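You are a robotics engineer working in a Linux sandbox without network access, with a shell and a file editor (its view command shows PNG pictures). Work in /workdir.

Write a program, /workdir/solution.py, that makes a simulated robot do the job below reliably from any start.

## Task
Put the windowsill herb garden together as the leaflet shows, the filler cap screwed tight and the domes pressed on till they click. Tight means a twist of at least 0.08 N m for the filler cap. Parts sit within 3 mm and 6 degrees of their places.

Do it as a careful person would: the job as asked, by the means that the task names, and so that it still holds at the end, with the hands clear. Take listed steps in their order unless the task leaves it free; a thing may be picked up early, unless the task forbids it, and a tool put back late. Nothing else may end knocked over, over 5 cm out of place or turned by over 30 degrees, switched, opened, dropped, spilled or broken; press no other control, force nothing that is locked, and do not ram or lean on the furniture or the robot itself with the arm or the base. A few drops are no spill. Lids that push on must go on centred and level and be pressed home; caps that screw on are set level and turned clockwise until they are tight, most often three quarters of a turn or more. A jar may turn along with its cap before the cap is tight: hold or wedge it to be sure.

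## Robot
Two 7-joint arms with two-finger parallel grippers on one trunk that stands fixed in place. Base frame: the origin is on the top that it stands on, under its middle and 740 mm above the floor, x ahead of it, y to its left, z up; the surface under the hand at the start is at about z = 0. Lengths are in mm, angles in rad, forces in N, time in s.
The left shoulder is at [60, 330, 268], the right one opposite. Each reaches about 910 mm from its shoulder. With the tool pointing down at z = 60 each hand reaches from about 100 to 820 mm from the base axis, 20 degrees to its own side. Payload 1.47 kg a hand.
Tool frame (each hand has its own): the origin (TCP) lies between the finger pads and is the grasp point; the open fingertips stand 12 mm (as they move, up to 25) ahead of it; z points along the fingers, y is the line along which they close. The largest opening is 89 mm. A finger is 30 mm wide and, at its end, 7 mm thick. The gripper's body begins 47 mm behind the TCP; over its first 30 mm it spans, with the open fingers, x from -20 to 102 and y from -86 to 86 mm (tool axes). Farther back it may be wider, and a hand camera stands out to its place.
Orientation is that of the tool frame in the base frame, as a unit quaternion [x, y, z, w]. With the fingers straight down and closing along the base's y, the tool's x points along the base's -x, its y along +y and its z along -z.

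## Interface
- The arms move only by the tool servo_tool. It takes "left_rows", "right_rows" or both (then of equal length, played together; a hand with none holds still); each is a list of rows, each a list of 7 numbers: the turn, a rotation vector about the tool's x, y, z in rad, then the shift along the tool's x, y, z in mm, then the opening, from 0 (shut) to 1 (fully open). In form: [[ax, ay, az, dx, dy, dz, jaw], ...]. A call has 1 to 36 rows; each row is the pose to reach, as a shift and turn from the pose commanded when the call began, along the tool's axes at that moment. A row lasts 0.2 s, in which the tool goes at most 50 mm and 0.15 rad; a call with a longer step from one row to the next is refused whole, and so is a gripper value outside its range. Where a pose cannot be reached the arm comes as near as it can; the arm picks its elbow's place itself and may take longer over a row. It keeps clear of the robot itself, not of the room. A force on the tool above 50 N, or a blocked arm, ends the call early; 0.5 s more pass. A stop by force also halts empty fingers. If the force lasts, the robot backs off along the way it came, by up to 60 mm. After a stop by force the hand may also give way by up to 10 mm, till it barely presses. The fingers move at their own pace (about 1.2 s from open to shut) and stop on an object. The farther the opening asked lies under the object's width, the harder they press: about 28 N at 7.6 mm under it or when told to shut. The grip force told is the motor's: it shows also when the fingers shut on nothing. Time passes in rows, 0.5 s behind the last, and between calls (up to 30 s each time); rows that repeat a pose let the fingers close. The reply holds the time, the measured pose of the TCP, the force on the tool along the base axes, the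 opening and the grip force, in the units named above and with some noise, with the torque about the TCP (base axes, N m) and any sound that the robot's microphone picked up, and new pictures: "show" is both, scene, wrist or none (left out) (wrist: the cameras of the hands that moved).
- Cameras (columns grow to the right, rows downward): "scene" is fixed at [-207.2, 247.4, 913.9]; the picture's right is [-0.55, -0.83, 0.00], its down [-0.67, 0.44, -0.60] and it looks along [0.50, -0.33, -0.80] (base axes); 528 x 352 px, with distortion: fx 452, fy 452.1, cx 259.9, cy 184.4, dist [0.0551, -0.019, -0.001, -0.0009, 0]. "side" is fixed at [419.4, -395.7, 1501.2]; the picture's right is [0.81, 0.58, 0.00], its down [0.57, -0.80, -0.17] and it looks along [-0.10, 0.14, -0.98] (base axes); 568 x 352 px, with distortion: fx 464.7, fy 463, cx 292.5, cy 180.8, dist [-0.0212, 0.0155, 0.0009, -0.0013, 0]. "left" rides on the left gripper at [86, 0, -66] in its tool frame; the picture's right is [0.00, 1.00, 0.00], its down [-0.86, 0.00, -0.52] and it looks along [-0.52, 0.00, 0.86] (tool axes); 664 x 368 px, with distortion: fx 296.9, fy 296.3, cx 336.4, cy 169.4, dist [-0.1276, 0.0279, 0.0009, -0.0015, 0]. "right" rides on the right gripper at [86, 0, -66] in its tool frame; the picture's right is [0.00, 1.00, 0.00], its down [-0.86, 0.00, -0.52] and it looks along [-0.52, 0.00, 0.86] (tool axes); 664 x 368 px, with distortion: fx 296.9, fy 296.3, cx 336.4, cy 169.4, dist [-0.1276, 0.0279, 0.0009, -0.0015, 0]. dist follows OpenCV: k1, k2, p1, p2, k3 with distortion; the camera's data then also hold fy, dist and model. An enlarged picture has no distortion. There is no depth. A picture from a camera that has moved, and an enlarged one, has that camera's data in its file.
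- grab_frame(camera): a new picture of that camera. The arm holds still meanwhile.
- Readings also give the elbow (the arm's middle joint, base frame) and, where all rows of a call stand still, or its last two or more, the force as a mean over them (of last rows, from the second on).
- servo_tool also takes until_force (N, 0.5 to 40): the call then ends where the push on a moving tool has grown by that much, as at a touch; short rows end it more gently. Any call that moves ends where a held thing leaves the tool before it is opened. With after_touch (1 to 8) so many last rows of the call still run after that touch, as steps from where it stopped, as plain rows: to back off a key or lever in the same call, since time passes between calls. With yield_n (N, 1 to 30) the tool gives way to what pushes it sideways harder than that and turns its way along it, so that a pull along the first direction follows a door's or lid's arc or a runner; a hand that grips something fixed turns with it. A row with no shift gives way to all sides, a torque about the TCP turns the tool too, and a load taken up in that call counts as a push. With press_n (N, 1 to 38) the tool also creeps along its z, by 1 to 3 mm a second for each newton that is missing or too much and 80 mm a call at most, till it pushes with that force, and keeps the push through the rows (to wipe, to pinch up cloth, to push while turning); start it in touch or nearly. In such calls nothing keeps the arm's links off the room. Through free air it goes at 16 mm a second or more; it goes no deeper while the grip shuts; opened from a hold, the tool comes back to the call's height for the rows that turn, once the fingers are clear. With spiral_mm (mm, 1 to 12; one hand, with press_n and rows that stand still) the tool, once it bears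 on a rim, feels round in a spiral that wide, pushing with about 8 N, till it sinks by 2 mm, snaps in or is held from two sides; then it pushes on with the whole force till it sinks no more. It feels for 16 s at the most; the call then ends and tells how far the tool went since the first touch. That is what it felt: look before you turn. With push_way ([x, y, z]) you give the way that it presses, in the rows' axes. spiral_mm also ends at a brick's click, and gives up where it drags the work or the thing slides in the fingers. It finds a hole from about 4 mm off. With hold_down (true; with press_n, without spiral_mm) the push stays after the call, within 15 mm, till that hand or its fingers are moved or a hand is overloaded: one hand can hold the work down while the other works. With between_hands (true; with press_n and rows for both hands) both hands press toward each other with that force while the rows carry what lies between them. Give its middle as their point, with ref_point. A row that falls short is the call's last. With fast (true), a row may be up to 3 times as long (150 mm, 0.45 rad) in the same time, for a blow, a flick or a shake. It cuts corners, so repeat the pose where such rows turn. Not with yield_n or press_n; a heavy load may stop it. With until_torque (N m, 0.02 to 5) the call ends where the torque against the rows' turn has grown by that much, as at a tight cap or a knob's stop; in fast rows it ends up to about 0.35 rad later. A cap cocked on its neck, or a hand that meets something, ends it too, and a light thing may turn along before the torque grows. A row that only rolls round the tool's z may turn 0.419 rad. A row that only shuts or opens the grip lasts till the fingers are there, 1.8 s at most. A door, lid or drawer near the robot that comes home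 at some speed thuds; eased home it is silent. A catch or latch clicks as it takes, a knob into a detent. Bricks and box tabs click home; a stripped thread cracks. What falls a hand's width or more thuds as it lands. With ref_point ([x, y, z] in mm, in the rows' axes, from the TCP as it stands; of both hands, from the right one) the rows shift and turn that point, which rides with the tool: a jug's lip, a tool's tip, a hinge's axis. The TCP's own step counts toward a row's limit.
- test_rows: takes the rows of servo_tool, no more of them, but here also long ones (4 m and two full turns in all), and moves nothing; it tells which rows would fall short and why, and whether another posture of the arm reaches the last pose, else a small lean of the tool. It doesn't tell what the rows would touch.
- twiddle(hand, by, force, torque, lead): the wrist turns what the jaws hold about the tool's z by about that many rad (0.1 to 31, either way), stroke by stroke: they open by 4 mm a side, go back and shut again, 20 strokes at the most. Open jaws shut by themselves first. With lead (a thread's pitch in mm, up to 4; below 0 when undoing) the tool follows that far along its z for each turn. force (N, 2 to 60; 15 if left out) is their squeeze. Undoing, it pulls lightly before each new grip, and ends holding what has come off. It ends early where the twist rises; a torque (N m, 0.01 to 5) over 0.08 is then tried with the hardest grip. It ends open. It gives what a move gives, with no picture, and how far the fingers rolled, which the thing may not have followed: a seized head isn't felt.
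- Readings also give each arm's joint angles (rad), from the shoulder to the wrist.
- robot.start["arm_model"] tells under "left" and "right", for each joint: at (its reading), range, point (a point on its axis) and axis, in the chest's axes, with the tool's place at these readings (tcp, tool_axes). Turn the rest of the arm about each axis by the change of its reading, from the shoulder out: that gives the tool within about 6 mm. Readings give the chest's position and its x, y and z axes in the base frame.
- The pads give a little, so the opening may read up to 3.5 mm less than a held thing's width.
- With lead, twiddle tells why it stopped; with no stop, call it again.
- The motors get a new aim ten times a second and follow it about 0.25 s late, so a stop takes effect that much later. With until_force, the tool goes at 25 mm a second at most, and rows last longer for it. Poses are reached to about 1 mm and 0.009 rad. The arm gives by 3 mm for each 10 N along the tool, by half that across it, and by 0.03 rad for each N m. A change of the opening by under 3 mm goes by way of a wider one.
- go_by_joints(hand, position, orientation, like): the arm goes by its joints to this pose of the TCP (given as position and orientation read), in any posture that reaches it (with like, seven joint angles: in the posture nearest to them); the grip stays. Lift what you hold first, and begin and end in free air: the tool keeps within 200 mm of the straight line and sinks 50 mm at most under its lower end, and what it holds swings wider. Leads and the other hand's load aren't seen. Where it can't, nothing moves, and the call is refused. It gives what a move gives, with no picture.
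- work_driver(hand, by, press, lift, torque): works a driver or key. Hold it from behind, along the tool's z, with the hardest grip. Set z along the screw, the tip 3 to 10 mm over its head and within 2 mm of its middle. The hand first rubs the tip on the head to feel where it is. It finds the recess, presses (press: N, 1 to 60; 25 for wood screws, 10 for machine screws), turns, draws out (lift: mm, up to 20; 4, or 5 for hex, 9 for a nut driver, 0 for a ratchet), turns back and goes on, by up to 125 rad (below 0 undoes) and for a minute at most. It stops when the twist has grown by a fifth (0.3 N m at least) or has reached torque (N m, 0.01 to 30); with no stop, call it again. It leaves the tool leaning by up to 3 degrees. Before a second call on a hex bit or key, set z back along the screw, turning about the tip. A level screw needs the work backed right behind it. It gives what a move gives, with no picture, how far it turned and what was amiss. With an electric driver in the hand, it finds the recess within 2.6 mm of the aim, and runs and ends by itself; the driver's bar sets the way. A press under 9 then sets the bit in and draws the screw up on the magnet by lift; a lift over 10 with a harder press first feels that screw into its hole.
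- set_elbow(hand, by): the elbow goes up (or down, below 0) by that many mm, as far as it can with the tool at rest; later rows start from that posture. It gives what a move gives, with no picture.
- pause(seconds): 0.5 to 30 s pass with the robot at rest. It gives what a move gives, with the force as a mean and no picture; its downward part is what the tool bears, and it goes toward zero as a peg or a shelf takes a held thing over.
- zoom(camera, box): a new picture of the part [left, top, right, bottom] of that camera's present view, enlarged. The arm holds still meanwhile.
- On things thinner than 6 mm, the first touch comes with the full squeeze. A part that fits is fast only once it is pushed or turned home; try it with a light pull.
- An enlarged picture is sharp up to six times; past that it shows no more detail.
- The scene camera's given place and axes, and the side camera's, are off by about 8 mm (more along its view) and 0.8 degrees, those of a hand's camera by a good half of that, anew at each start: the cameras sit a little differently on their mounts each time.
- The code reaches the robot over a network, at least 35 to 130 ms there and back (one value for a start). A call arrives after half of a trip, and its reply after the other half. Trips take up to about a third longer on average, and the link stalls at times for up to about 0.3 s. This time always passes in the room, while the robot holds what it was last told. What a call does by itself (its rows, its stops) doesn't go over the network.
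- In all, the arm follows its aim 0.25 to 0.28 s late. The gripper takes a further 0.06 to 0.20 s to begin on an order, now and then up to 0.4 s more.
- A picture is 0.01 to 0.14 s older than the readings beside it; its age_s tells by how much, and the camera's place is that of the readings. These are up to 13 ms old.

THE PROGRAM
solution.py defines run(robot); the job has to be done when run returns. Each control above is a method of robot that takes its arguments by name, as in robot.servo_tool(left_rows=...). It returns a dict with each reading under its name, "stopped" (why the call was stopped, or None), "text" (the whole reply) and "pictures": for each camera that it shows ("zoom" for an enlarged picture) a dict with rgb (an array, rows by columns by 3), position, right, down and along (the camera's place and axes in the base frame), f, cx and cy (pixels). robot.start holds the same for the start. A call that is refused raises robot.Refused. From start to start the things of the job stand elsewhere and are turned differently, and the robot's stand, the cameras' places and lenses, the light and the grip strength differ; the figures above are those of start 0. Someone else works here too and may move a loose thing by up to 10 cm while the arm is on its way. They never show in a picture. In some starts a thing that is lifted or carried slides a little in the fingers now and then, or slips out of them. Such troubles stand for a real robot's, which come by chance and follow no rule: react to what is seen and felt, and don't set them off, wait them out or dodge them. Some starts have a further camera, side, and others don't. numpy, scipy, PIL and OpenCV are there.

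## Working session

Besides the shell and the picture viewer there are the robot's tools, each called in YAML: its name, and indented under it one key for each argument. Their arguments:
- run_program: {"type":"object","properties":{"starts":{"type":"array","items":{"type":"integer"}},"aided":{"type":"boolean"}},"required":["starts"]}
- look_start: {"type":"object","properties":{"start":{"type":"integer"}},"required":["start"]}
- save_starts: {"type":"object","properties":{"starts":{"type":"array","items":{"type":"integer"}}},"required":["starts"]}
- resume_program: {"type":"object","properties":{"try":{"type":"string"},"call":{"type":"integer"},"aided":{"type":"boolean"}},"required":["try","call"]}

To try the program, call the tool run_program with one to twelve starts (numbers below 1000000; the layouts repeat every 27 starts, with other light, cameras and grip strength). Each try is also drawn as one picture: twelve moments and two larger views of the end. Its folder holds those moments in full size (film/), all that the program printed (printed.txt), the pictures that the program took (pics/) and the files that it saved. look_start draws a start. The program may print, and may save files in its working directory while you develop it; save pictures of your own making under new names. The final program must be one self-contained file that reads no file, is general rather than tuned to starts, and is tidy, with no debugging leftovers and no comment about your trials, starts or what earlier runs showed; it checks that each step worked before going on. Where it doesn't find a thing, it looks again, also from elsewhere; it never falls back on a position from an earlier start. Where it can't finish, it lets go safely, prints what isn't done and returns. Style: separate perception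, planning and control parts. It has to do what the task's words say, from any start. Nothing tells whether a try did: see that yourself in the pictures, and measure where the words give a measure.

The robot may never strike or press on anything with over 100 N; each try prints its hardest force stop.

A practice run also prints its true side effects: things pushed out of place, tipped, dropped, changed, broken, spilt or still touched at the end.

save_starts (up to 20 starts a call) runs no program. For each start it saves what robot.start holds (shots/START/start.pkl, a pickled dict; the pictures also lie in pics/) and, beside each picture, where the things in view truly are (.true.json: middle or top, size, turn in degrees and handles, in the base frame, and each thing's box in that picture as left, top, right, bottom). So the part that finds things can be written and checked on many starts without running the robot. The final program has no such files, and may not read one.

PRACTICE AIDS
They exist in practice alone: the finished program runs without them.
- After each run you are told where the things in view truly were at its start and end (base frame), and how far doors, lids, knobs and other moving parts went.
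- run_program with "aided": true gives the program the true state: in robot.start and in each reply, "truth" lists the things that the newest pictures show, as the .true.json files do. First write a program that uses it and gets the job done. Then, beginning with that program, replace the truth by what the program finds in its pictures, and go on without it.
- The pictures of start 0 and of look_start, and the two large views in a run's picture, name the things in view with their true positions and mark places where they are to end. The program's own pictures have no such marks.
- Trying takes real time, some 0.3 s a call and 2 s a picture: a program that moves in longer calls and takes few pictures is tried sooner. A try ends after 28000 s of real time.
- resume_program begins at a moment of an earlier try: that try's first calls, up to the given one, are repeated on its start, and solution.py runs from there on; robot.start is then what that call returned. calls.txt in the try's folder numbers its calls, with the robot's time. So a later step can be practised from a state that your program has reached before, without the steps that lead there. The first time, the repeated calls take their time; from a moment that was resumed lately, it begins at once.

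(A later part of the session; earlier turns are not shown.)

```bash
cd /workdir && wc -l src/*.py && cat src/a_head.py src/b_kit.py
```

```text
  104 src/a_head.py
  196 src/b_kit.py
  283 src/c_camera.py
  361 src/d_eyes.py
  151 src/e_arm.py
  465 src/f_planner.py
  188 src/g_control.py
  282 src/h_job.py
 2030 total
"""Puts the windowsill herb garden together with two arms and their hand cameras.

The file has five parts: geometry, the kit, perception, planning and control.
Lengths are in mm and angles in rad; a pose is a 4 x 4 matrix in the base frame.
"""
import copy
import re
from collections import namedtuple
from dataclasses import dataclass, field
from functools import cached_property

import cv2
import numpy as np
from scipy import ndimage
from scipy.spatial import ConvexHull
from scipy.spatial.transform import Rotation

HANDS = ("left", "right")


def other_hand(hand):
    return HANDS[1 - HANDS.index(hand)]


class Setback(Exception):
    """A step didn't work; the part in question is looked for and tried again."""


# ======================================================================================
# Geometry
# ======================================================================================

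def wrap(angle):
    return (angle + np.pi) % (2 * np.pi) - np.pi


def unit(v):
    return v / np.maximum(np.linalg.norm(v, axis=-1, keepdims=True), 1e-9)


def _axis_turn(angle, i, j):
    angle = np.asarray(angle, float)
    m = np.broadcast_to(np.eye(3), angle.shape + (3, 3)).copy()
    m[..., i, i] = m[..., j, j] = np.cos(angle)
    m[..., j, i] = np.sin(angle)
    m[..., i, j] = -np.sin(angle)
    return m


def rot_y(angle):
    return _axis_turn(angle, 2, 0)


def rot_z(angle):
    return _axis_turn(angle, 0, 1)


def make_pose(point=(0, 0, 0), turn=np.eye(3)):
    pose = np.zeros(np.shape(turn)[:-2] + (4, 4))
    pose[..., :3, :3], pose[..., :3, 3], pose[..., 3, 3] = turn, point, 1
    return pose


def flat_pose(x, y, z=0.0, yaw=0.0):
    return make_pose((x, y, z), rot_z(yaw))


def twist_pose(twist):
    """The pose for a rotation vector followed by a shift, six numbers in all."""
    return make_pose(twist[3:], Rotation.from_rotvec(twist[:3]).as_matrix())


def twist_of(pose):
    return np.r_[Rotation.from_matrix(pose[:3, :3]).as_rotvec(), pose[:3, 3]]


def tool_pose(point, heading, lean=0.0):
    """Fingers down, the camera on the side `heading`, the fingers leaning toward that side."""
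    return make_pose(point, rot_z(heading) @ np.diag([1.0, -1.0, -1.0]) @ rot_y(lean))


def inverse(pose):
    return np.linalg.inv(pose)


def apply(pose, points):
    return np.asarray(points, float) @ pose[:3, :3].T + pose[:3, 3]


def raised(pose, height):
    return make_pose((0, 0, height)) @ pose


def yaw_of(pose):
    return float(np.arctan2(pose[1, 0], pose[0, 0]))


def tilt_of(pose):
    return float(np.arccos(np.clip(pose[2, 2], -1, 1)))


def distance(a, b):
    """The level distance between two poses."""
    return float(np.linalg.norm(a[:2, 3] - b[:2, 3]))


# ======================================================================================
# The kit
# ======================================================================================

@dataclass(frozen=True)
class Solid:
    """An upright block or drum in its thing's frame, whose origin is at the thing's foot."""
    x: float
    y: float
    half_x: float
    half_y: float
    low: float
    high: float
    round: bool
    taper: float = 0.0      # by how much a drum's radius is less at its lower end

    def radius(self, z):
        return self.half_x - self.taper * np.clip((self.high - z) / max(self.high - self.low, 1e-6), 0, 1)

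    def halves(self, z):
        return np.array([self.radius(z), self.radius(z) + self.half_y - self.half_x, 0])

    def rim(self, z):
        """Points round the solid at a height, and the level normals there."""
        if self.round:
            angles = np.linspace(0, 2 * np.pi, int(20 + 1.2 * self.half_x), endpoint=False)
            normals = rot_z(angles)[:, :, 0]
            return self.radius(z) * normals + [self.x, self.y, z], normals
        half, points, normals = self.halves(z), [], []
        for normal in np.array([[1, 0, 0], [0, 1, 0], [-1, 0, 0], [0, -1, 0]]):
            side = half * np.abs(normal[[1, 0, 2]])
            count = int(side.max() / 4) + 4
            points.append(half * normal + np.outer((np.arange(count) + 1) / (count + 1) * 2 - 1, side))
            normals.append(np.tile(normal, (count, 1)))
        return np.vstack(points) + [self.x, self.y, z], np.vstack(normals).astype(float)

    def distance(self, points):
        """From points (..., 3) to the solid; below 0 inside it."""
        dx, dy, z = points[..., 0] - self.x, points[..., 1] - self.y, points[..., 2]
        if self.round:
            beside = np.hypot(dx, dy) - self.radius(z)
        else:
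            dx, dy = np.abs(dx) - self.half_x, np.abs(dy) - self.half_y
            beside = np.hypot(np.maximum(dx, 0), np.maximum(dy, 0)) + np.minimum(np.maximum(dx, dy), 0)
        above = np.maximum(z - self.high, self.low - z)
        return np.hypot(np.maximum(beside, 0), np.maximum(above, 0)) + np.minimum(np.maximum(beside, above), 0)

    def crossed(self, starts, ends):
        """Which of the lines from starts (n, 3) to ends (n, 3) go through the solid."""
        starts, ways = starts - [self.x, self.y, 0], ends - starts + 1e-9
        half = np.maximum(self.halves(self.low), self.halves(self.high))
        a, b = ([0, 0, self.low] - half - starts) / ways, ([0, 0, self.high] + half - starts) / ways
        enter, leave = np.maximum(np.minimum(a, b).max(1), 0), np.minimum(np.maximum(a, b).min(1), 1)
        hit = enter < leave
        if self.round and hit.any():
            nearest = -(starts * ways)[:, :2].sum(1) / (ways[:, :2] ** 2).sum(1)
            points = starts + np.array([enter, np.clip(nearest, enter, leave), leave])[..., None] * ways
            hit &= (np.hypot(points[..., 0], points[..., 1]) < self.radius(points[..., 2])).any(0)
        return hit


def block(length, width, low, high, x=0.0, y=0.0):
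    return Solid(x, y, length / 2, width / 2, low, high, False)


def drum(radius, low, high, x=0.0, taper=0.0):
    return Solid(x, 0.0, radius, radius, low, high, True, taper)


@dataclass(frozen=True)
class Grip:
    """Where the TCP goes in the part's frame, the part's width there and the sides the camera may take."""
    point: tuple
    width: float
    opening: float
    headings: tuple = (0.0,)


@dataclass(frozen=True, eq=False)
class Kind:
    name: str
    solids: tuple
    grip: Grip = None
    turns: int = 1      # in how many turns about its upright axis it looks alike; 0 for any
    clear: bool = False     # it hides nothing
    falls: tuple = ()   # the tilts at which it may come to rest after a fall

    @property
    def height(self):
        return max(solid.high for solid in self.solids)

    @cached_property
    def rims(self):
        return np.vstack([np.zeros(3)] + [solid.rim(z)[0] for solid in self.solids for z in (solid.low, solid.high)])

    def resting(self, tilt):
        """Its pose on a level face at this tilt, with its middle over the origin."""
        turn = rot_y(tilt)
        return make_pose((-self.height / 2 * np.sin(tilt), 0, -(self.rims @ turn[2]).min()), turn)


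@dataclass(eq=False)
class Thing:
    kind: Kind
    pose: np.ndarray
    step: object = None     # the leaflet's step that it fulfils, once it is put in
    lost: bool = False      # it isn't where the pose says

    @property
    def fallen(self):
        return tilt_of(self.pose) > 0.6

    @property
    def on_its_side(self):
        return abs(self.pose[2, 2]) < 0.8

    @property
    def middle(self):
        return apply(self.pose, (0, 0, self.kind.height / 2))

    @property
    def levels(self):
        """The heights of its lowest and its highest point."""
        heights = apply(self.pose, self.kind.rims)[:, 2]
        return heights.min(), heights.max()

    def spun(self, yaw):
        """Its pose after a turn about the upright through its middle."""
        return make_pose(self.middle, rot_z(yaw)) @ make_pose(-self.middle) @ self.pose

    def distance(self, points):
        local = apply(inverse(self.pose), points)
        return np.min([solid.distance(local) for solid in self.kind.solids], 0)

    def crossed(self, starts, ends):
        to_local = inverse(self.pose)
        starts, ends = apply(to_local, starts), apply(to_local, ends)
        return np.any([solid.crossed(starts, ends) for solid in self.kind.solids], 0)


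POT_HOLES = (16.0, -46.0, -108.0)
GAUGE_HOLE, NECK, SOCKET = 62.0, 115.0, 64.0
HOLDER_HOLE, HOLDER_FLOOR = 35.0, 5.0
ACROSS = (np.pi / 2, -np.pi / 2)

TANK = Kind("tank", (block(300, 100, 0, 60), block(32, 28, 0, 60, y=SOCKET)))
HOLDER = Kind("holder", (block(130, 60, 0, 33),), turns=2)
DECK = Kind("deck", (block(291, 91, 0, 8), drum(15, 8, 20, x=NECK)),
            Grip((-15, 0, 25.5), 19.6, 55, ACROSS))
CAP = Kind("filler cap", (drum(19.4, 0.2, 15.5),), Grip((0, 0, 27.5), 38.6, 58), turns=0,
           falls=(np.pi / 2, np.pi))
GAUGE = Kind("water gauge", (drum(6.1, 3.5, 46), drum(9, 46, 77.6), drum(5.8, 77.6, 80.4, taper=-3.2)),
             Grip((0, 0, 84), 17.8, 38), turns=0, falls=(1.51,))
BASKET = Kind("basket", (drum(20.5, 0, 34, taper=3.3), drum(25.8, 34, 44), drum(21, 44, 49)),
              Grip((0, 0, 57.5), 50.8, 68), turns=0, falls=(1.33, np.pi))
PLUG = Kind("plug", (drum(17.1, 0, 52.3, taper=3.8), drum(8, 58, 66)), Grip((0, 0, 69), 33.6, 52), turns=0,
            falls=(1.5,))
DOME = Kind("dome", (drum(25.8, 0, 4.1), drum(23.5, 4.1, 25, taper=-1.3), drum(14.5, 25, 36, taper=-9)),
            Grip((0, 0, 30), 50.0, 68), turns=0, clear=True, falls=(np.pi / 2, 1.99, np.pi))
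POST = Kind("lamp post", (block(14, 14, 2, 168), block(11.4, 11.4, 168, 170)),
            Grip((0, 0, 157), 14.1, 36), turns=4, falls=(np.pi / 2,))
BAR = Kind("lamp bar", (block(259, 35.3, 3.4, 12.4), block(24.4, 36, 1.1, 11.1, y=34),
                        block(24, 24, 0, 26, y=SOCKET)), Grip((0, SOCKET, 29), 24.2, 46, ACROSS))

IN_HOLDER = (GAUGE, POST)
KIT = {TANK: 1, HOLDER: 1, DECK: 1, CAP: 1, GAUGE: 1, BASKET: 3, PLUG: 3, DOME: 3, POST: 1, BAR: 1}


def holder_holes(holder):
    return [holder.pose @ flat_pose(x, 0, HOLDER_FLOOR) for x in (HOLDER_HOLE, -HOLDER_HOLE)]


@dataclass(frozen=True, eq=False)
class Step:
    """A part, its pose on the part of an earlier step, and how far above that it first meets the others."""
    kind: Kind
    base: object
    seat: np.ndarray
    depth: float


def leaflet_steps():
    tank = Step(TANK, None, np.eye(4), 0)
    deck = Step(DECK, tank, flat_pose(0, 0, 52), 8)
    baskets = [Step(BASKET, deck, flat_pose(x, 0, -26), 34) for x in POT_HOLES]
    post = Step(POST, tank, flat_pose(0, SOCKET, 25), 35)
    return [tank, deck, Step(CAP, deck, flat_pose(NECK, 0, 8), 12),
            Step(GAUGE, deck, flat_pose(GAUGE_HOLE, 0, -38), 46), *baskets,
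            *(Step(PLUG, basket, flat_pose(0, 0, 3), 46) for basket in baskets),
            *(Step(DOME, basket, flat_pose(0, 0, 44), 6) for basket in baskets),
            post, Step(BAR, post, flat_pose(0, -SOCKET, 148), 22)]


STEPS = leaflet_steps()
```

```bash
cd /workdir && cat src/c_camera.py
```

```text
# ======================================================================================
# Perception: pictures and the edges that things show in them
# ======================================================================================

CAMERA_TILT = 0.5435
CAMERA_IN_TOOL = make_pose((86.5, 0, -67.1), rot_y(-CAMERA_TILT) @ rot_z(np.pi / 2))

# A tone weighs red, green and blue, each taken relative to the table's. It is high on the material it names.
GREEN, BLUE, RED = (-2.5, 3.3, -0.8), (-0.8, 0.0, 0.8), (1.5, -1.5, 0.0)
PALE, DARK, BROWN, WARM = (-0.9, 0.0, 1.8), (-0.6, -0.6, 0.0), (2.0, -4.0, 0.0), (3.0, -1.0, -1.2)
MIRROR = (0.0, 0.0, 0.0)    # bare metal has no tone of its own: any change of colour may be its edge


@dataclass(eq=False)
class Camera:
    """What is learnt about a hand's camera: how it really sits on its mount, and the table's colour in it."""
    error: np.ndarray = field(default_factory=lambda: np.eye(4))
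    table: np.ndarray = None


def gripper(gap):
    """The fingers and their links, a little oversize, as a kind whose frame is the tool's."""
    tip, solids = fingertip(gap), []
    for side in (-1, 1):
        solids += [block(34, thick, tip - back, tip - front, y=side * (gap / 2 + inner + thick / 2))
                   for inner, thick, front, back in ((-1, 11, -2, 20), (-1, 18, 12, 55), (5, 40, 36, 100))]
    return Kind("gripper", tuple(solids))


class Picture:
    """A hand camera's picture, placed by the TCP's reading so that sight and motion agree."""

    def __init__(self, camera, data, tcp, gap):
        self.camera, self.rgb = camera, data["rgb"]
        turn = Rotation.from_matrix(np.c_[data["right"], data["down"], data["along"]]).as_matrix()
        self.tool = make_pose(tcp, turn @ CAMERA_IN_TOOL[:3, :3].T)
        self.focus, self.centre = np.array([data["f"], data["fy"]]), np.array([data["cx"], data["cy"]])
        self.bend = data["dist"]
        self.gripper = Thing(gripper(gap), self.tool)

    @property
    def pose(self):
        return self.tool @ CAMERA_IN_TOOL @ self.camera.error

    @cached_property
    def colours(self):
        return cv2.GaussianBlur((self.rgb / self.camera.table).astype(np.float32), (0, 0), 0.7)

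    @cached_property
    def light(self):
        return cv2.GaussianBlur(self.colours[..., 1], (0, 0), 4) + 0.15

    def project(self, points):
        """The pixels of points (..., 3) in the base frame; those behind the camera fall far outside."""
        local = apply(inverse(self.pose), points)
        x, y = (local[..., :2] / np.maximum(local[..., 2:], 1e-3)).clip(-9, 9).T
        (k1, k2, p1, p2, k3), r2 = self.bend, x * x + y * y
        scale = 1 + r2 * (k1 + r2 * (k2 + r2 * k3)) + 2 * (p1 * y + p2 * x)
        return np.array([x * scale + p2 * r2, y * scale + p1 * r2]).T * self.focus + self.centre

    @property
    def eye(self):
        return self.pose[:3, 3]

    def contains(self, pixels, margin=3):
        return ((pixels > margin) & (pixels < np.array(self.rgb.shape[1::-1]) - 1 - margin)).all(-1)


def sample(image, pixels):
    """An image's values at pixels (n, m, 2)."""
    return cv2.remap(image, pixels.astype(np.float32), None, cv2.INTER_LINEAR, borderMode=cv2.BORDER_REPLICATE)


Curve = namedtuple("Curve", "points first second tones painted")
Curve.__doc__ = """Points on a thing where a tone falls off. At an edge of its body, first and second are the normals
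of the faces that meet there; on a painted face, they are its normal and the way out of the paint."""


def _curve(points, first, second, tone, painted):
    return Curve(*(np.broadcast_to(v, points.shape) for v in (points, first, second, tone)),
                 np.full(len(points), painted))


def joined(curves):
    return Curve(*(np.concatenate(parts) for parts in zip(*curves)))


def paint(solid, tone, inside=True):
    """The border of a solid's top, where the tone lies inside it, or else outside."""
    points, normals = solid.rim(solid.high)
    return _curve(points, [0.0, 0, 1], normals if inside else -normals, tone, True)


def outline(solid, tone, ends=(-1, 1)):
    """The edges of a solid that may be its silhouette; ends tells which of its rims count."""
    slant, curves = [0, 0, -solid.taper / (solid.high - solid.low)], []
    for end in ends:
        points, normals = solid.rim(solid.high if end > 0 else solid.low)
        curves.append(_curve(points, [0.0, 0, end], unit(normals + slant), tone, False))
    for z in np.linspace(solid.low, solid.high, int((solid.high - solid.low) / 5) + 2)[1:-1]:
        if solid.round:
            points, normals = solid.rim(z)
            sides = [unit(normals @ rot_z(way * np.pi / len(points)) + slant) for way in (-1, 1)]
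        else:
            corners = np.array([[1, 1, 0], [1, -1, 0], [-1, 1, 0], [-1, -1, 0]], float)
            points = corners * solid.halves(z) + [solid.x, solid.y, z]
            sides = [corners * [1, 0, 0], corners * [0, 1, 0]]
        curves.append(_curve(points, *sides, tone, False))
    return joined(curves)


def body(kind, tone):
    return joined([outline(solid, tone) for solid in kind.solids])


def finger_pad(side):
    """The far edge and the tip of an open finger's pad."""
    y, along = side * 44.6, np.linspace(0, 1, 16)[:, None]
    edges = (([-14.9, y, 7], [0, 0, -28], [-1.0, 0, 0]), ([-11, y, 10.7], [22, 0, 0], [0, 0, 1.0]))
    return joined([_curve(start + along * way, [0.0, -side, 0], out, DARK, True) for start, way, out in edges])


FINGERS = Kind("open fingers", ())
LOOKS = {kind: joined(curves) for kind, curves in {
    FINGERS: [finger_pad(-1), finger_pad(1)],
    TANK: [body(TANK, PALE), paint(block(14.7, 14.7, 0, 60, y=SOCKET), DARK)],
    HOLDER: [body(HOLDER, BROWN)],
    DECK: [paint(DECK.solids[0], GREEN), paint(drum(6.2, 0, 8, x=GAUGE_HOLE), GREEN, False)]
    + [paint(drum(21, 0, 8, x=x), GREEN, False) for x in POT_HOLES],
    CAP: [body(CAP, BLUE)],
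    GAUGE: [outline(drum(6.1, 0, 3.5, taper=2.9), PALE, [-1]), outline(GAUGE.solids[0], PALE, [-1]),
            outline(drum(9, 46, 73), PALE, [-1]), outline(drum(9, 73, 77.6), RED, [1]),
            outline(GAUGE.solids[2], RED, [1])],
    BASKET: [body(BASKET, DARK)],
    PLUG: [outline(PLUG.solids[0], DARK)],
    DOME: [paint(DOME.solids[0], PALE), paint(drum(22.4, 0, 4.1), PALE, False)],
    POST: [outline(POST.solids[0], MIRROR), paint(POST.solids[1], MIRROR)],
    BAR: [body(BAR, PALE), paint(block(240, 7.7, 0, 14.2), GREEN)]}.items()}
SEATED_LOOKS = {**LOOKS, PLUG: outline(PLUG.solids[0], WARM, [1])}    # against its basket, a plug isn't dark
FALLEN_LOOKS = {**LOOKS, DOME: joined([outline(DOME.solids[2], GREEN, [1]), outline(DOME.solids[1], GREEN, []),
                                       outline(DOME.solids[0], PALE)])}


class Edges:
    """The points of a thing's edges that a picture should show, given what may hide them."""

    def __init__(self, picture, thing, hiding=()):
        self.picture, self.thing = picture, thing
        look = (SEATED_LOOKS if thing.step else FALLEN_LOOKS if thing.fallen else LOOKS)[thing.kind]
        turn, eye = thing.pose[:3, :3], picture.eye
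        points, first, second = apply(thing.pose, look.points), look.first @ turn.T, look.second @ turn.T
        sight = unit(points - eye)
        facing = (first * sight).sum(1)
        keep = np.flatnonzero(np.where(look.painted, facing < -0.2, facing * (second * sight).sum(1) < 0)
                              & picture.contains(picture.project(points)))
        points, first, second, sight, painted = (v[keep] for v in (points, first, second, sight, look.painted))
        along = unit(np.cross(first, second))
        out = unit(np.cross(along, sight))
        out *= np.sign((out * (second + first * ~painted[:, None])).sum(1))[:, None]
        beside = points + np.where(painted[:, None], 0.8 * first, 0.006 * out * np.linalg.norm(
            points - eye, axis=1, keepdims=True))
        hidden = ~painted & thing.crossed(beside, beside + 300 * sight)
        for other in hiding:
            if len(keep) and not other.kind.clear:
                hidden |= other.crossed(beside if other is thing else points - 2 * sight, eye[None])
        self.index = keep[~hidden]
        self.local, self.tones = look.points[self.index], look.tones[self.index]
        self.along, self.out = along[~hidden], out[~hidden]
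        self.update()

    def __len__(self):
        return len(self.local)

    def update(self):
        """Projects the points anew: their pixels, how these move with the points, and the outward normals."""
        self.points = apply(self.thing.pose, self.local)
        pixels = self.picture.project(self.points[:, None] + np.vstack([np.zeros(3), 0.1 * np.eye(3)]))
        self.pixels, self.rates = pixels[:, 0], (pixels[:, 1:] - pixels[:, :1]) / 0.1
        normals = unit(np.einsum("ni,nij->nj", self.along, self.rates))[:, ::-1] * [1, -1]
        self.normals = normals * np.sign(np.einsum("ni,nij,nj->n", self.out, self.rates, normals))[:, None]

    def strength(self, pixels):
        """How sharply each point's tone falls off outward at pixels (n, m, 2); about 1 at a clear edge."""
        inner, outer = (sample(self.picture.colours, pixels + way * self.normals[:, None]) for way in (-0.75, 0.75))
        fall = np.where(self.tones.any(1)[:, None], np.einsum("nmc,nc->nm", inner - outer, self.tones),
                        np.linalg.norm(inner - outer, axis=-1))
        return 2 * fall / sample(self.picture.light, self.pixels[:, None])

    def measure(self, reach):
        """How many pixels outward of each point its edge lies, and whether there is one within reach."""
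        steps = np.arange(-reach - 0.5, reach + 0.6, 0.5)
        profile = self.strength(self.pixels[:, None] + steps[:, None] * self.normals[:, None])
        before, here, after = profile[:, :-2], profile[:, 1:-1], profile[:, 2:]
        worth = np.where((here >= before) & (here > after) & (here > 0.15), here, 0)
        best = np.argmax(np.sqrt(worth) * np.exp(-0.5 * (steps[1:-1] / reach) ** 2), axis=1)
        before, here, after, worth = (v[np.arange(len(best)), best] for v in (before, here, after, worth))
        return steps[best + 1] + 0.25 * (after - before) / np.maximum(2 * here - before - after, 1e-6), worth > 0

    def twist_rates(self, frame):
        """How the pixels (n, 6, 2) move when the thing turns about and shifts along a frame's axes."""
        axes = frame[:3, :3].T
        moves = np.concatenate([np.cross(axes, self.points[:, None] - frame[:3, 3]),
                                np.broadcast_to(axes, (len(self), 3, 3))], 1)
        return moves @ self.rates


class Unknown:
    """Things that move as one, or a camera on its mount, and how far off they may be in each of six ways."""

    def __init__(self, spread, things=(), frame=None, camera=None):
        self.spread, self.things, self.camera = np.maximum(spread, 1e-6), things, camera
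        self.frame = things[0].pose if things and frame is None else frame
        self.twist = np.zeros(6)

    def shift(self, twist):
        self.twist += twist
        if self.camera:
            self.camera.error = self.camera.error @ twist_pose(twist)
        else:
            motion = self.frame @ twist_pose(twist) @ inverse(self.frame)
            for thing in self.things:
                thing.pose = motion @ thing.pose
            self.frame = motion @ self.frame

    def edges(self, pictures, others):
        if self.camera:
            return [Edges(picture, Thing(FINGERS, picture.tool)) for picture in pictures
                    if picture.camera is self.camera]
        return edges_of(self.things, pictures, others)

    def rates(self, edges):
        if edges.picture.camera is self.camera:
            return -edges.twist_rates(edges.picture.pose)
        return edges.twist_rates(self.frame) if edges.thing in self.things else None


def edges_of(things, pictures, others):
    found = (Edges(picture, thing, {picture.gripper, thing, *others}) for picture in pictures for thing in things)
    return [edges for edges in found if len(edges) > 3]


def search(unknown, pictures, others, twists):
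    """Moves an unknown by that one of the twists (m, 6) which puts most of its edges on edges of the pictures."""
    score = -0.5 * ((twists / unknown.spread) ** 2).sum(1)
    for edges in unknown.edges(pictures, others):
        pixels = edges.pixels[:, None] + twists @ unknown.rates(edges)
        score = score + (edges.strength(pixels).clip(0, 0.7) * edges.picture.contains(pixels)).sum(0)
    unknown.shift(twists[np.argmax(score)])


def adjust(unknowns, pictures, others, reaches=(4, 3, 2, 1.5)):
    """Fits the unknowns to the pictures' edges by robust least squares."""
    spread = np.concatenate([unknown.spread for unknown in unknowns])
    for turn, reach in enumerate(reaches):
        if turn % 2 == 0:
            seen = [edges for unknown in unknowns for edges in unknown.edges(pictures, others)]
        rates, offsets = [np.zeros((0, len(spread)))], [np.zeros(0)]
        for edges in seen:
            edges.update()
            offset, found = edges.measure(reach)
            rate = [np.zeros((len(edges), 6)) if part is None else np.einsum("nij,nj->ni", part, edges.normals)
                    for part in (unknown.rates(edges) for unknown in unknowns)]
            rates.append(np.hstack(rate)[found] * spread)
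            offsets.append(offset[found])
        rates, offsets = np.vstack(rates), np.concatenate(offsets)
        gone, step = np.concatenate([unknown.twist for unknown in unknowns]) / spread, np.zeros(len(spread))
        for width in np.geomspace(reach, reach / 4, 4):
            weighted = rates.T / (1 + ((offsets - rates @ step) / width) ** 2)
            step = np.linalg.solve(weighted @ rates + np.eye(len(spread)), weighted @ offsets - gone)
        for unknown, twist in zip(unknowns, (step * spread).reshape(-1, 6)):
            unknown.shift(twist)


def support(things, pictures, others):
    """The share of the things' edge points that the pictures bear out, and how many points there are."""
    hits = [np.zeros(0)]
    for edges in edges_of(things, pictures, others):
        offset, found = edges.measure(2)
        hits.append(found & (np.abs(offset) < 1.2))
    hits = np.concatenate(hits)
    return hits.sum() / max(len(hits), 1), len(hits)
```

```bash
cd /workdir && cat src/d_eyes.py
```

```text
# ======================================================================================
# Perception: the table from above, and finding things on it
# ======================================================================================

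CELL = 4.0
MAP_CORNER = np.array([-180.0, -1080.0])
MAP_SHAPE = (240, 540)
MAP_LEVELS = np.array([25.0, 50, 80, 110, 150, 190, 230, 280])
LEAFLET_SLOPE = 2.7
# The share of a thing's edges that has to show for it to count as found, where that isn't the usual 0.55.
LEAST_SUPPORT = {DECK: 0.72, BAR: 0.6, CAP: 0.45, GAUGE: 0.42, HOLDER: 0.37}
# How far a seated part may turn about and shift along its axes.
PLAY = {**dict.fromkeys((CAP, GAUGE, BASKET, PLUG, DOME), (0, 0, 0, 0.6, 0.6, 0.4)),
        TANK: (0, 0, 0.002, 0.3, 0.3, 0), DECK: (0, 0, 0.002, 0.4, 0.4, 0.2), POST: (0.008, 0.008, 0, 0.3, 0.3, 0.3),
        BAR: (0.04, 0.02, 0.02, 0.6, 0.6, 2)}


def cell_centres():
    points = np.zeros(MAP_SHAPE + (3,))
    points[..., :2] = MAP_CORNER + CELL * np.stack(np.indices(MAP_SHAPE), -1)
    return points


class TopView:
    """A picture laid flat on the map of the table."""

    def __init__(self, picture):
        self.eye, points = picture.eye, cell_centres()
        pixels = picture.project(points)
        self.colours, self.seen = sample(picture.colours, pixels), picture.contains(pixels)
        self.rough = sample(ndimage.morphological_gradient(np.log(picture.colours[..., 1] + 0.1), 5), pixels)
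        self.seen[self.seen] = ~picture.gripper.crossed(points[self.seen], self.eye[None])

    def lifted(self, layer, height):
        """A layer of the map as it would be if all that the picture shows lay at this height."""
        scale = self.eye[2] / max(self.eye[2] - height, 1)
        row, column = (1 - scale) * (self.eye[:2] - MAP_CORNER) / CELL
        return cv2.warpAffine(layer.astype(np.float32), np.array([[scale, 0, column], [0, scale, row]]),
                              MAP_SHAPE[::-1], flags=cv2.INTER_LINEAR | cv2.WARP_INVERSE_MAP)

    def tone(self, tone):
        """By how much each cell has more of a tone than the table."""
        colours = self.colours / (self.colours.mean(-1, keepdims=True) + 0.15) - 1 / 1.15
        more = colours @ np.float32(tone) if any(tone) else 3 * np.linalg.norm(colours, axis=-1)
        return more.clip(0, 0.6) * self.seen


def tone_map(views, height, tone):
    total = sum(view.lifted(view.tone(tone), height) for view in views)
    return total / np.maximum(sum(view.lifted(view.seen, height) for view in views), 1)


def border_filter(points, normals):
    """A filter for the map that answers to a fall along the normals at these points."""
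    half = int(np.abs(points).max() / CELL) + 4
    bins = [CELL * (np.arange(-half, half + 2) - 0.5)] * 2
    inner, outer = (np.histogram2d(*(points + way * normals).T, bins)[0] for way in (-3, 3))
    return cv2.GaussianBlur(inner - outer, (0, 0), 0.6).astype(np.float32)


def top_borders(kind):
    """For each top face of an upright kind: its height and tone, and its border's points and normals."""
    look = paint(drum(5, 0, 62), GREEN) if kind is PLUG else LOOKS[kind]    # a plug's sprout shows best
    top = look.first[:, 2] == 1
    points, normals = look.points[top], unit(look.second[top, :2])
    faces, face_of = np.unique(np.c_[points[:, 2], look.tones[top]], axis=0, return_inverse=True)
    return [(face[0], face[1:], points[face_of == i, :2], normals[face_of == i]) for i, face in enumerate(faces)]


def fallen_border(kind, tilt):
    """The same for the one outline that a fallen kind has from above."""
    rims = apply(kind.resting(tilt), kind.rims)
    corners = rims[ConvexHull(rims[:, :2]).vertices, :2]
    sides = np.roll(corners, -1, 0) - corners
    starts = np.r_[0, np.cumsum(np.linalg.norm(sides, axis=1))]
    along = np.arange(0, starts[-1], CELL)
    side = np.searchsorted(starts, along, "right") - 1
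    ways = unit(sides[side])
    return [(rims[:, 2].mean(), FALLEN_LOOKS[kind].tones[0], corners[side] + ways * (along - starts[side])[:, None],
             ways[:, ::-1] * [1, -1])]


def proposals(kind, views, count, base=0.0, tilt=0.0, weights=1.0):
    """Poses at this height and tilt at which a kind's borders stand out in the views, the best first."""
    borders, lying = fallen_border(kind, tilt) if tilt else top_borders(kind), 0 < tilt < np.pi
    maps = [tone_map(views, base + height, tone) for height, tone, _, _ in borders]
    best, best_yaw = np.zeros(MAP_SHAPE), np.zeros(MAP_SHAPE)
    for yaw in np.arange(0, 2 * np.pi / (lying or kind.turns), 0.07) if lying or kind.turns else [0.0]:
        turn = rot_z(yaw)[:2, :2].T
        score = weights * sum(cv2.filter2D(layer, -1, border_filter(points @ turn, normals @ turn))
                              for layer, (_, _, points, normals) in zip(maps, borders))
        best_yaw[score > best] = yaw
        best = np.maximum(best, score)
    cells = np.argwhere((best == ndimage.maximum_filter(best, 7)) & (best > 0.3 * best.max()))
    cells = cells[np.argsort(-best[tuple(cells.T)])[:count]]
    ways = 1 if not lying else 2 if kind.height > 60 else 12    # a stubby outline doesn't tell which way it lies
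    return [flat_pose(*(MAP_CORNER + CELL * cell), base, best_yaw[tuple(cell)] + 2 * np.pi * way / ways)
            @ kind.resting(tilt) for cell in cells for way in range(ways)]


def landing_places(part, views, known, heights):
    """Poses to try for a part that may have come to rest anyhow: on the table, on the garden or in the holder."""
    kind, poses, cells = part.kind, [], cell_centres()
    likely = (heights < 50) / (1 + (np.linalg.norm(cells - part.middle, axis=-1) / 300) ** 2)
    for base in (0.0, TANK.height):
        free = np.all([thing.distance(cells + [0, 0, base + 4]) > 3 for thing in known], 0)
        if base:
            free &= np.any([thing.distance(cells + [0, 0, base - 4]) < 0 for thing in known], 0)
        for tilt in (0.0, *kind.falls):
            poses += proposals(kind, views, 2 if base else 4, base, tilt, free * likely)
    return poses + [pose for thing in known if thing.kind is HOLDER and kind in IN_HOLDER
                    for pose in holder_holes(thing)]


def twist_grid(*ranges):
    """All twists made of one value from each of six ranges."""
    return np.stack(np.meshgrid(*ranges), -1).reshape(-1, 6).astype(float)


def span(half, step):
    return np.arange(-half, half + step / 2, step)


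def on_table(things, reach):
    """The unknown for things that may have slid by `reach` and turned about as much at their ends."""
    lead, kind = things[0], things[0].kind
    if lead.on_its_side:
        level = flat_pose(*lead.middle, np.arctan2(lead.pose[1, 2], lead.pose[0, 2]))
        return Unknown([0, 1 / kind.height, reach / (kind.height / 2 + 10), reach, reach, 0.3], things, level)
    return Unknown([0, 0, reach / (kind.solids[0].half_x + 50) * (kind.turns > 0), reach, reach, 0], things)


def track_down(things, pictures, others, reach):
    """Fits things that stand within `reach` of where they are thought to be."""
    unknown = on_table(things, reach)
    turn = unknown.spread[2]
    search(unknown, pictures, others, twist_grid(0, 0, span(turn, turn / 4) if turn > 1e-3 else 0,
                                                 span(reach, reach / 8), span(reach, reach / 8), 0))
    adjust([unknown], pictures, others, (3, 2, 1.5, 1.5))


def overlap(thing, other):
    """Whether two things would stand in the same place."""
    for a, b in ((thing, other), (other, thing)):
        if a.kind is HOLDER and b.kind in IN_HOLDER and a.distance(b.pose[:3, 3]) < 0 and not b.fallen:
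            return False
    for a, b in ((thing, other), (other, thing)):
        points = 0.2 * a.middle + 0.8 * apply(a.pose, a.kind.rims)
        points[:, 2] = a.levels[0] + 4
        if (b.distance(points) < 0).any():
            return True
    return False


def calibrate_on_fingers(camera, pictures):
    unknown = Unknown([0.007, 0.007, 0.007, 5, 5, 8], camera=camera)
    search(unknown, pictures, (), twist_grid(0, 0, 0, span(12, 1), span(12, 1), span(21, 1.5)))
    adjust([unknown], pictures, (), (8, 6, 4, 2))
    return unknown


def fitted(kind, poses, pictures, known):
    """Things fitted at these poses and the share of their edges that the pictures bear out, the best first."""
    found = []
    for pose in poses:
        thing = Thing(kind, pose)
        if not any(overlap(thing, other) for other in known):
            track_down([thing], pictures, known, 6)
            share, count = support([thing], pictures, known)
            found.append((share * count / (count + 10), thing))
    return sorted(found, key=lambda entry: -entry[0])


def find(kind, poses, pictures, known, count=1):
    """Up to `count` things of a kind that stand near some of these poses, clear of the known things."""
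    found = []
    for share, thing in fitted(kind, poses, pictures, known):
        if share > LEAST_SUPPORT.get(kind, 0.55) and not any(overlap(thing, other) for other in found):
            found.append(thing)
    return found[:count]


def find_kit(pictures):
    views, things = [TopView(picture) for picture in pictures], []
    for kind in (DECK, TANK, BAR, CAP, BASKET, PLUG, DOME):
        things += find(kind, proposals(kind, views, 6 + KIT[kind]), pictures, things, KIT[kind])
    for gauge in find(GAUGE, proposals(GAUGE, views, 6, HOLDER_FLOOR), pictures, things):
        around = [flat_pose(*gauge.pose[:2, 3], 0, yaw) @ flat_pose(HOLDER_HOLE, 0)
                  for yaw in np.arange(0, 2 * np.pi, 0.1)]
        around.sort(key=lambda pose: -support([Thing(HOLDER, pose)], pictures, [gauge, *things])[0])
        for holder in find(HOLDER, around[:4], pictures, things):
            things += [gauge, holder, Thing(POST, holder_holes(holder)[0])]
    return things


def table_colour(hand, pictures):
    points = SHOULDER[hand] * [1, 1, 0] + twist_grid(0, 0, 0, np.arange(90, 390, 8), span(300, 8), 0)[:, 3:]
    colours = []
    for picture in pictures:
        pixels = picture.project(points)
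        columns, rows = pixels[picture.contains(pixels) & ~picture.gripper.crossed(points, picture.eye[None])].T
        colours.append(picture.rgb[rows.astype(int), columns.astype(int)])
    return np.median(np.vstack(colours), 0)


def large_areas(mask, least):
    areas = ndimage.label(mask)[0]
    return mask & (np.bincount(areas.ravel())[areas] >= least)


def open_ground(view, things):
    """Where a view shows the kit or the bare table, and where it shows these or something like the floor."""
    points, shade = cell_centres(), np.log(cv2.blur(view.colours, (2, 2)) + 0.02)
    kit = np.zeros(MAP_SHAPE, bool)
    kit[view.seen] = np.any([thing.crossed(points[view.seen], view.eye[None]) for thing in things], 0)
    kit = ndimage.binary_dilation(kit, iterations=3)
    front = view.seen & ~kit & (np.abs(points[..., 0] - 170) < 170) & (shade[..., 1] > -0.7)
    red, green, blue = np.moveaxis(shade - (np.median(shade[front], 0) if front.any() else 0), -1, 0)
    smooth = view.rough < 0.2
    table = kit | smooth & (np.abs(blue - red + 0.04) < 0.18) & (red - green < 0.09) & (green > -1.1)
    floor = smooth & (blue - red < 0.14) & (red - green > 0.03) & (green < -0.3)
    return [large_areas(ndimage.binary_opening(mask & view.seen, np.ones((7, 7))), 700)
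            for mask in (table, table | floor)]


def stranger_heights(pictures, things):
    """How high anything but the kit may stand on each cell: up to the lowest level that a view sees through."""
    heights, points = np.full(MAP_SHAPE, MAP_LEVELS[-1]), cell_centres()
    for view in map(TopView, pictures):
        table, ground = open_ground(view, things)
        for level in np.r_[0, MAP_LEVELS[:-1]]:
            heights[(view.lifted(table if level < 50 else ground, level) > 0.5) & (heights > level)] = level
    for foot, radius in ((SHOULDER["left"], 95), (SHOULDER["right"], 95), (np.zeros(3), 70)):
        heights[np.linalg.norm((points - foot)[..., :2], axis=-1) < radius] = 0    # the robot itself
    heights[points[..., 0] < 0] = 0
    return ndimage.grey_opening(heights * large_areas(heights > 0, 120), 3)


def leaning_leaflet(heights, deck):
    """Trims the map behind the deck, where the leaflet leans back on its easel and no view sees through."""
    x, y = np.moveaxis(cell_centres()[..., :2] - deck.pose[:2, 3], -1, 0)
    behind = (x > 0) & (np.abs(y) < 300)
    depth = CELL * np.cumsum(np.maximum.accumulate(behind & (heights > 0)), 0)
    return np.where(behind, np.minimum(heights, LEAFLET_SLOPE * depth), heights)


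def bears_out(thing, pictures, others):
    """Whether the pictures show a thing at its pose."""
    share, count = support([thing], pictures, others)
    return count >= 10 and share > LEAST_SUPPORT.get(thing.kind, 0.55) - 0.1


class Eyes:
    """Keeps the room's things where the pictures show them."""

    def __init__(self, room):
        self.room = room
        self.cameras = {hand: Camera() for hand in HANDS}

    def take_stock(self, pictures):
        """Calibrates the cameras, finds the kit and maps all else; gives the kinds of which some are missing."""
        mounts = []
        for hand, camera in self.cameras.items():
            own = [picture for picture in pictures if picture.camera is camera]
            if not own:
                return list(KIT)
            camera.error = np.eye(4)
            if camera.table is None:
                camera.table = table_colour(hand, own)
            mounts.append(calibrate_on_fingers(camera, own))
        things = find_kit(pictures)
        missing = [kind for kind, count in KIT.items() if sum(thing.kind is kind for thing in things) < count]
        if not missing:
            adjust(mounts + [on_table([thing], 3) for thing in things], pictures, things, (4, 3, 2, 2, 1.5, 1.5))
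            deck = next(thing for thing in things if thing.kind is DECK)
            self.room.furnish(things, leaning_leaflet(stranger_heights(pictures, things), deck))
        return missing

    def locate(self, thing, picture, reach):
        """Fits a loose part that should stand within `reach` of its pose."""
        pose = thing.pose
        track_down([thing], [picture], self.room.things, reach)
        if not bears_out(thing, [picture], self.room.things):
            thing.pose, thing.lost = pose, True
            raise Setback(f"the {thing.kind.name} isn't where it was")

    def find_again(self, pictures):
        """Looks for the lost things all over the pictures. Loose parts that don't show in their places join them."""
        room, views = self.room, [TopView(picture) for picture in pictures]
        for thing in room.loose():
            known = [other for other in room.things if not other.lost]
            share, count = support([thing], pictures, known)
            thing.lost |= count > 30 and share < 0.25
        for thing in room.things:
            if thing.lost:
                self._find_group(room.garden() if thing.step else [thing], pictures, views)

    def _find_group(self, group, pictures, views):
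        """Looks for things that have moved as one, by that of them which shows best."""
        lead = next((member for member in group if member.kind is DECK), group[0])
        known = [other for other in self.room.things if other not in group and not other.lost]
        places = [inverse(lead.pose) @ member.pose for member in group]
        best = LEAST_SUPPORT.get(lead.kind, 0.55)
        for pose in [lead.pose] + (proposals(lead.kind, views, 8, lead.pose[2, 3]) if lead.step else
                                   landing_places(lead, views, known, self.room.heights)):
            trial = [Thing(member.kind, pose @ place, member.step) for member, place in zip(group, places)]
            if not any(overlap(trial[0], other) for other in known):
                track_down(trial, pictures, known + trial, 6)
                share, count = support(trial, pictures, known + trial)
                if share * count / (count + 10) > best:
                    best = share * count / (count + 10)
                    for member, found in zip(group, trial):
                        member.pose, member.lost = found.pose, False

    def locate_garden(self, picture):
        """Fits all that is put together so far as one piece, unless a part in the hand hides it."""
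        garden = self.room.garden()
        if support(garden, [picture], self.room.things)[1] < 40:
            return
        poses = [thing.pose for thing in garden]
        track_down(garden, [picture], self.room.things, 4)
        if support(garden, [picture], self.room.things)[0] < 0.4:
            for thing, pose in zip(garden, poses):
                thing.pose = pose
            garden[0].lost = True
            raise Setback("the tank isn't where it was")

    def seat(self, step, picture):
        """Where a step's part has to go, measured on the very part that is to bear it."""
        self.locate_garden(picture)
        base = self.room.part_of(step.base)
        adjust([Unknown(PLAY[base.kind], [base])], [picture], self.room.things, (2, 1.5))
        return self.room.seat_of(step)

    def held(self, thing, picture):
        """Fits the part in the fingers. It may have slid down between them, and the lopsided bar may have swung."""
        across, up = picture.tool[:3, 1], thing.pose[:3, 2]
        level = unit(np.cross(across, up))
        pads = make_pose(apply(picture.tool, (0, 0, 18)), np.c_[level, across, np.cross(level, across)])
        swing, pose, fits = 0.3 if thing.kind is BAR else 0.045, thing.pose, []
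        for slid in (False, True):
            thing.pose = pose
            unknown = Unknown([0.004, swing / 3 if slid else 0.008, 0.006, 0.5, 0.2, 10 if slid else 0.6],
                              [thing], pads)
            for size in (1, 0.3) if slid else ():
                search(unknown, [picture], self.room.things,
                       size * twist_grid(0, span(swing, 0.015), 0, span(1, 1), 0, span(24, 1)))
            adjust([unknown], [picture], self.room.things, (3, 2, 1.5, 1.5))
            fits.append((support([thing], [picture], self.room.things)[0], thing.pose))
        (kept, pose), (slid, slid_pose) = fits
        thing.pose = slid_pose if slid > max(kept + 0.2, 0.55) else pose

    def is_seated(self, thing, pictures):
        """Whether a part that was just put in shows in its seat."""
        seat = thing.pose = self.room.seat_of(thing.step)
        adjust([Unknown(PLAY[thing.kind], [thing])], pictures, self.room.things, (3, 2, 1.5, 1.5))
        off = twist_of(inverse(seat) @ thing.pose)
        return (bears_out(thing, pictures, self.room.things)
                and np.linalg.norm(off[3:]) < 3 and np.linalg.norm(off[:3]) < 0.09)
```

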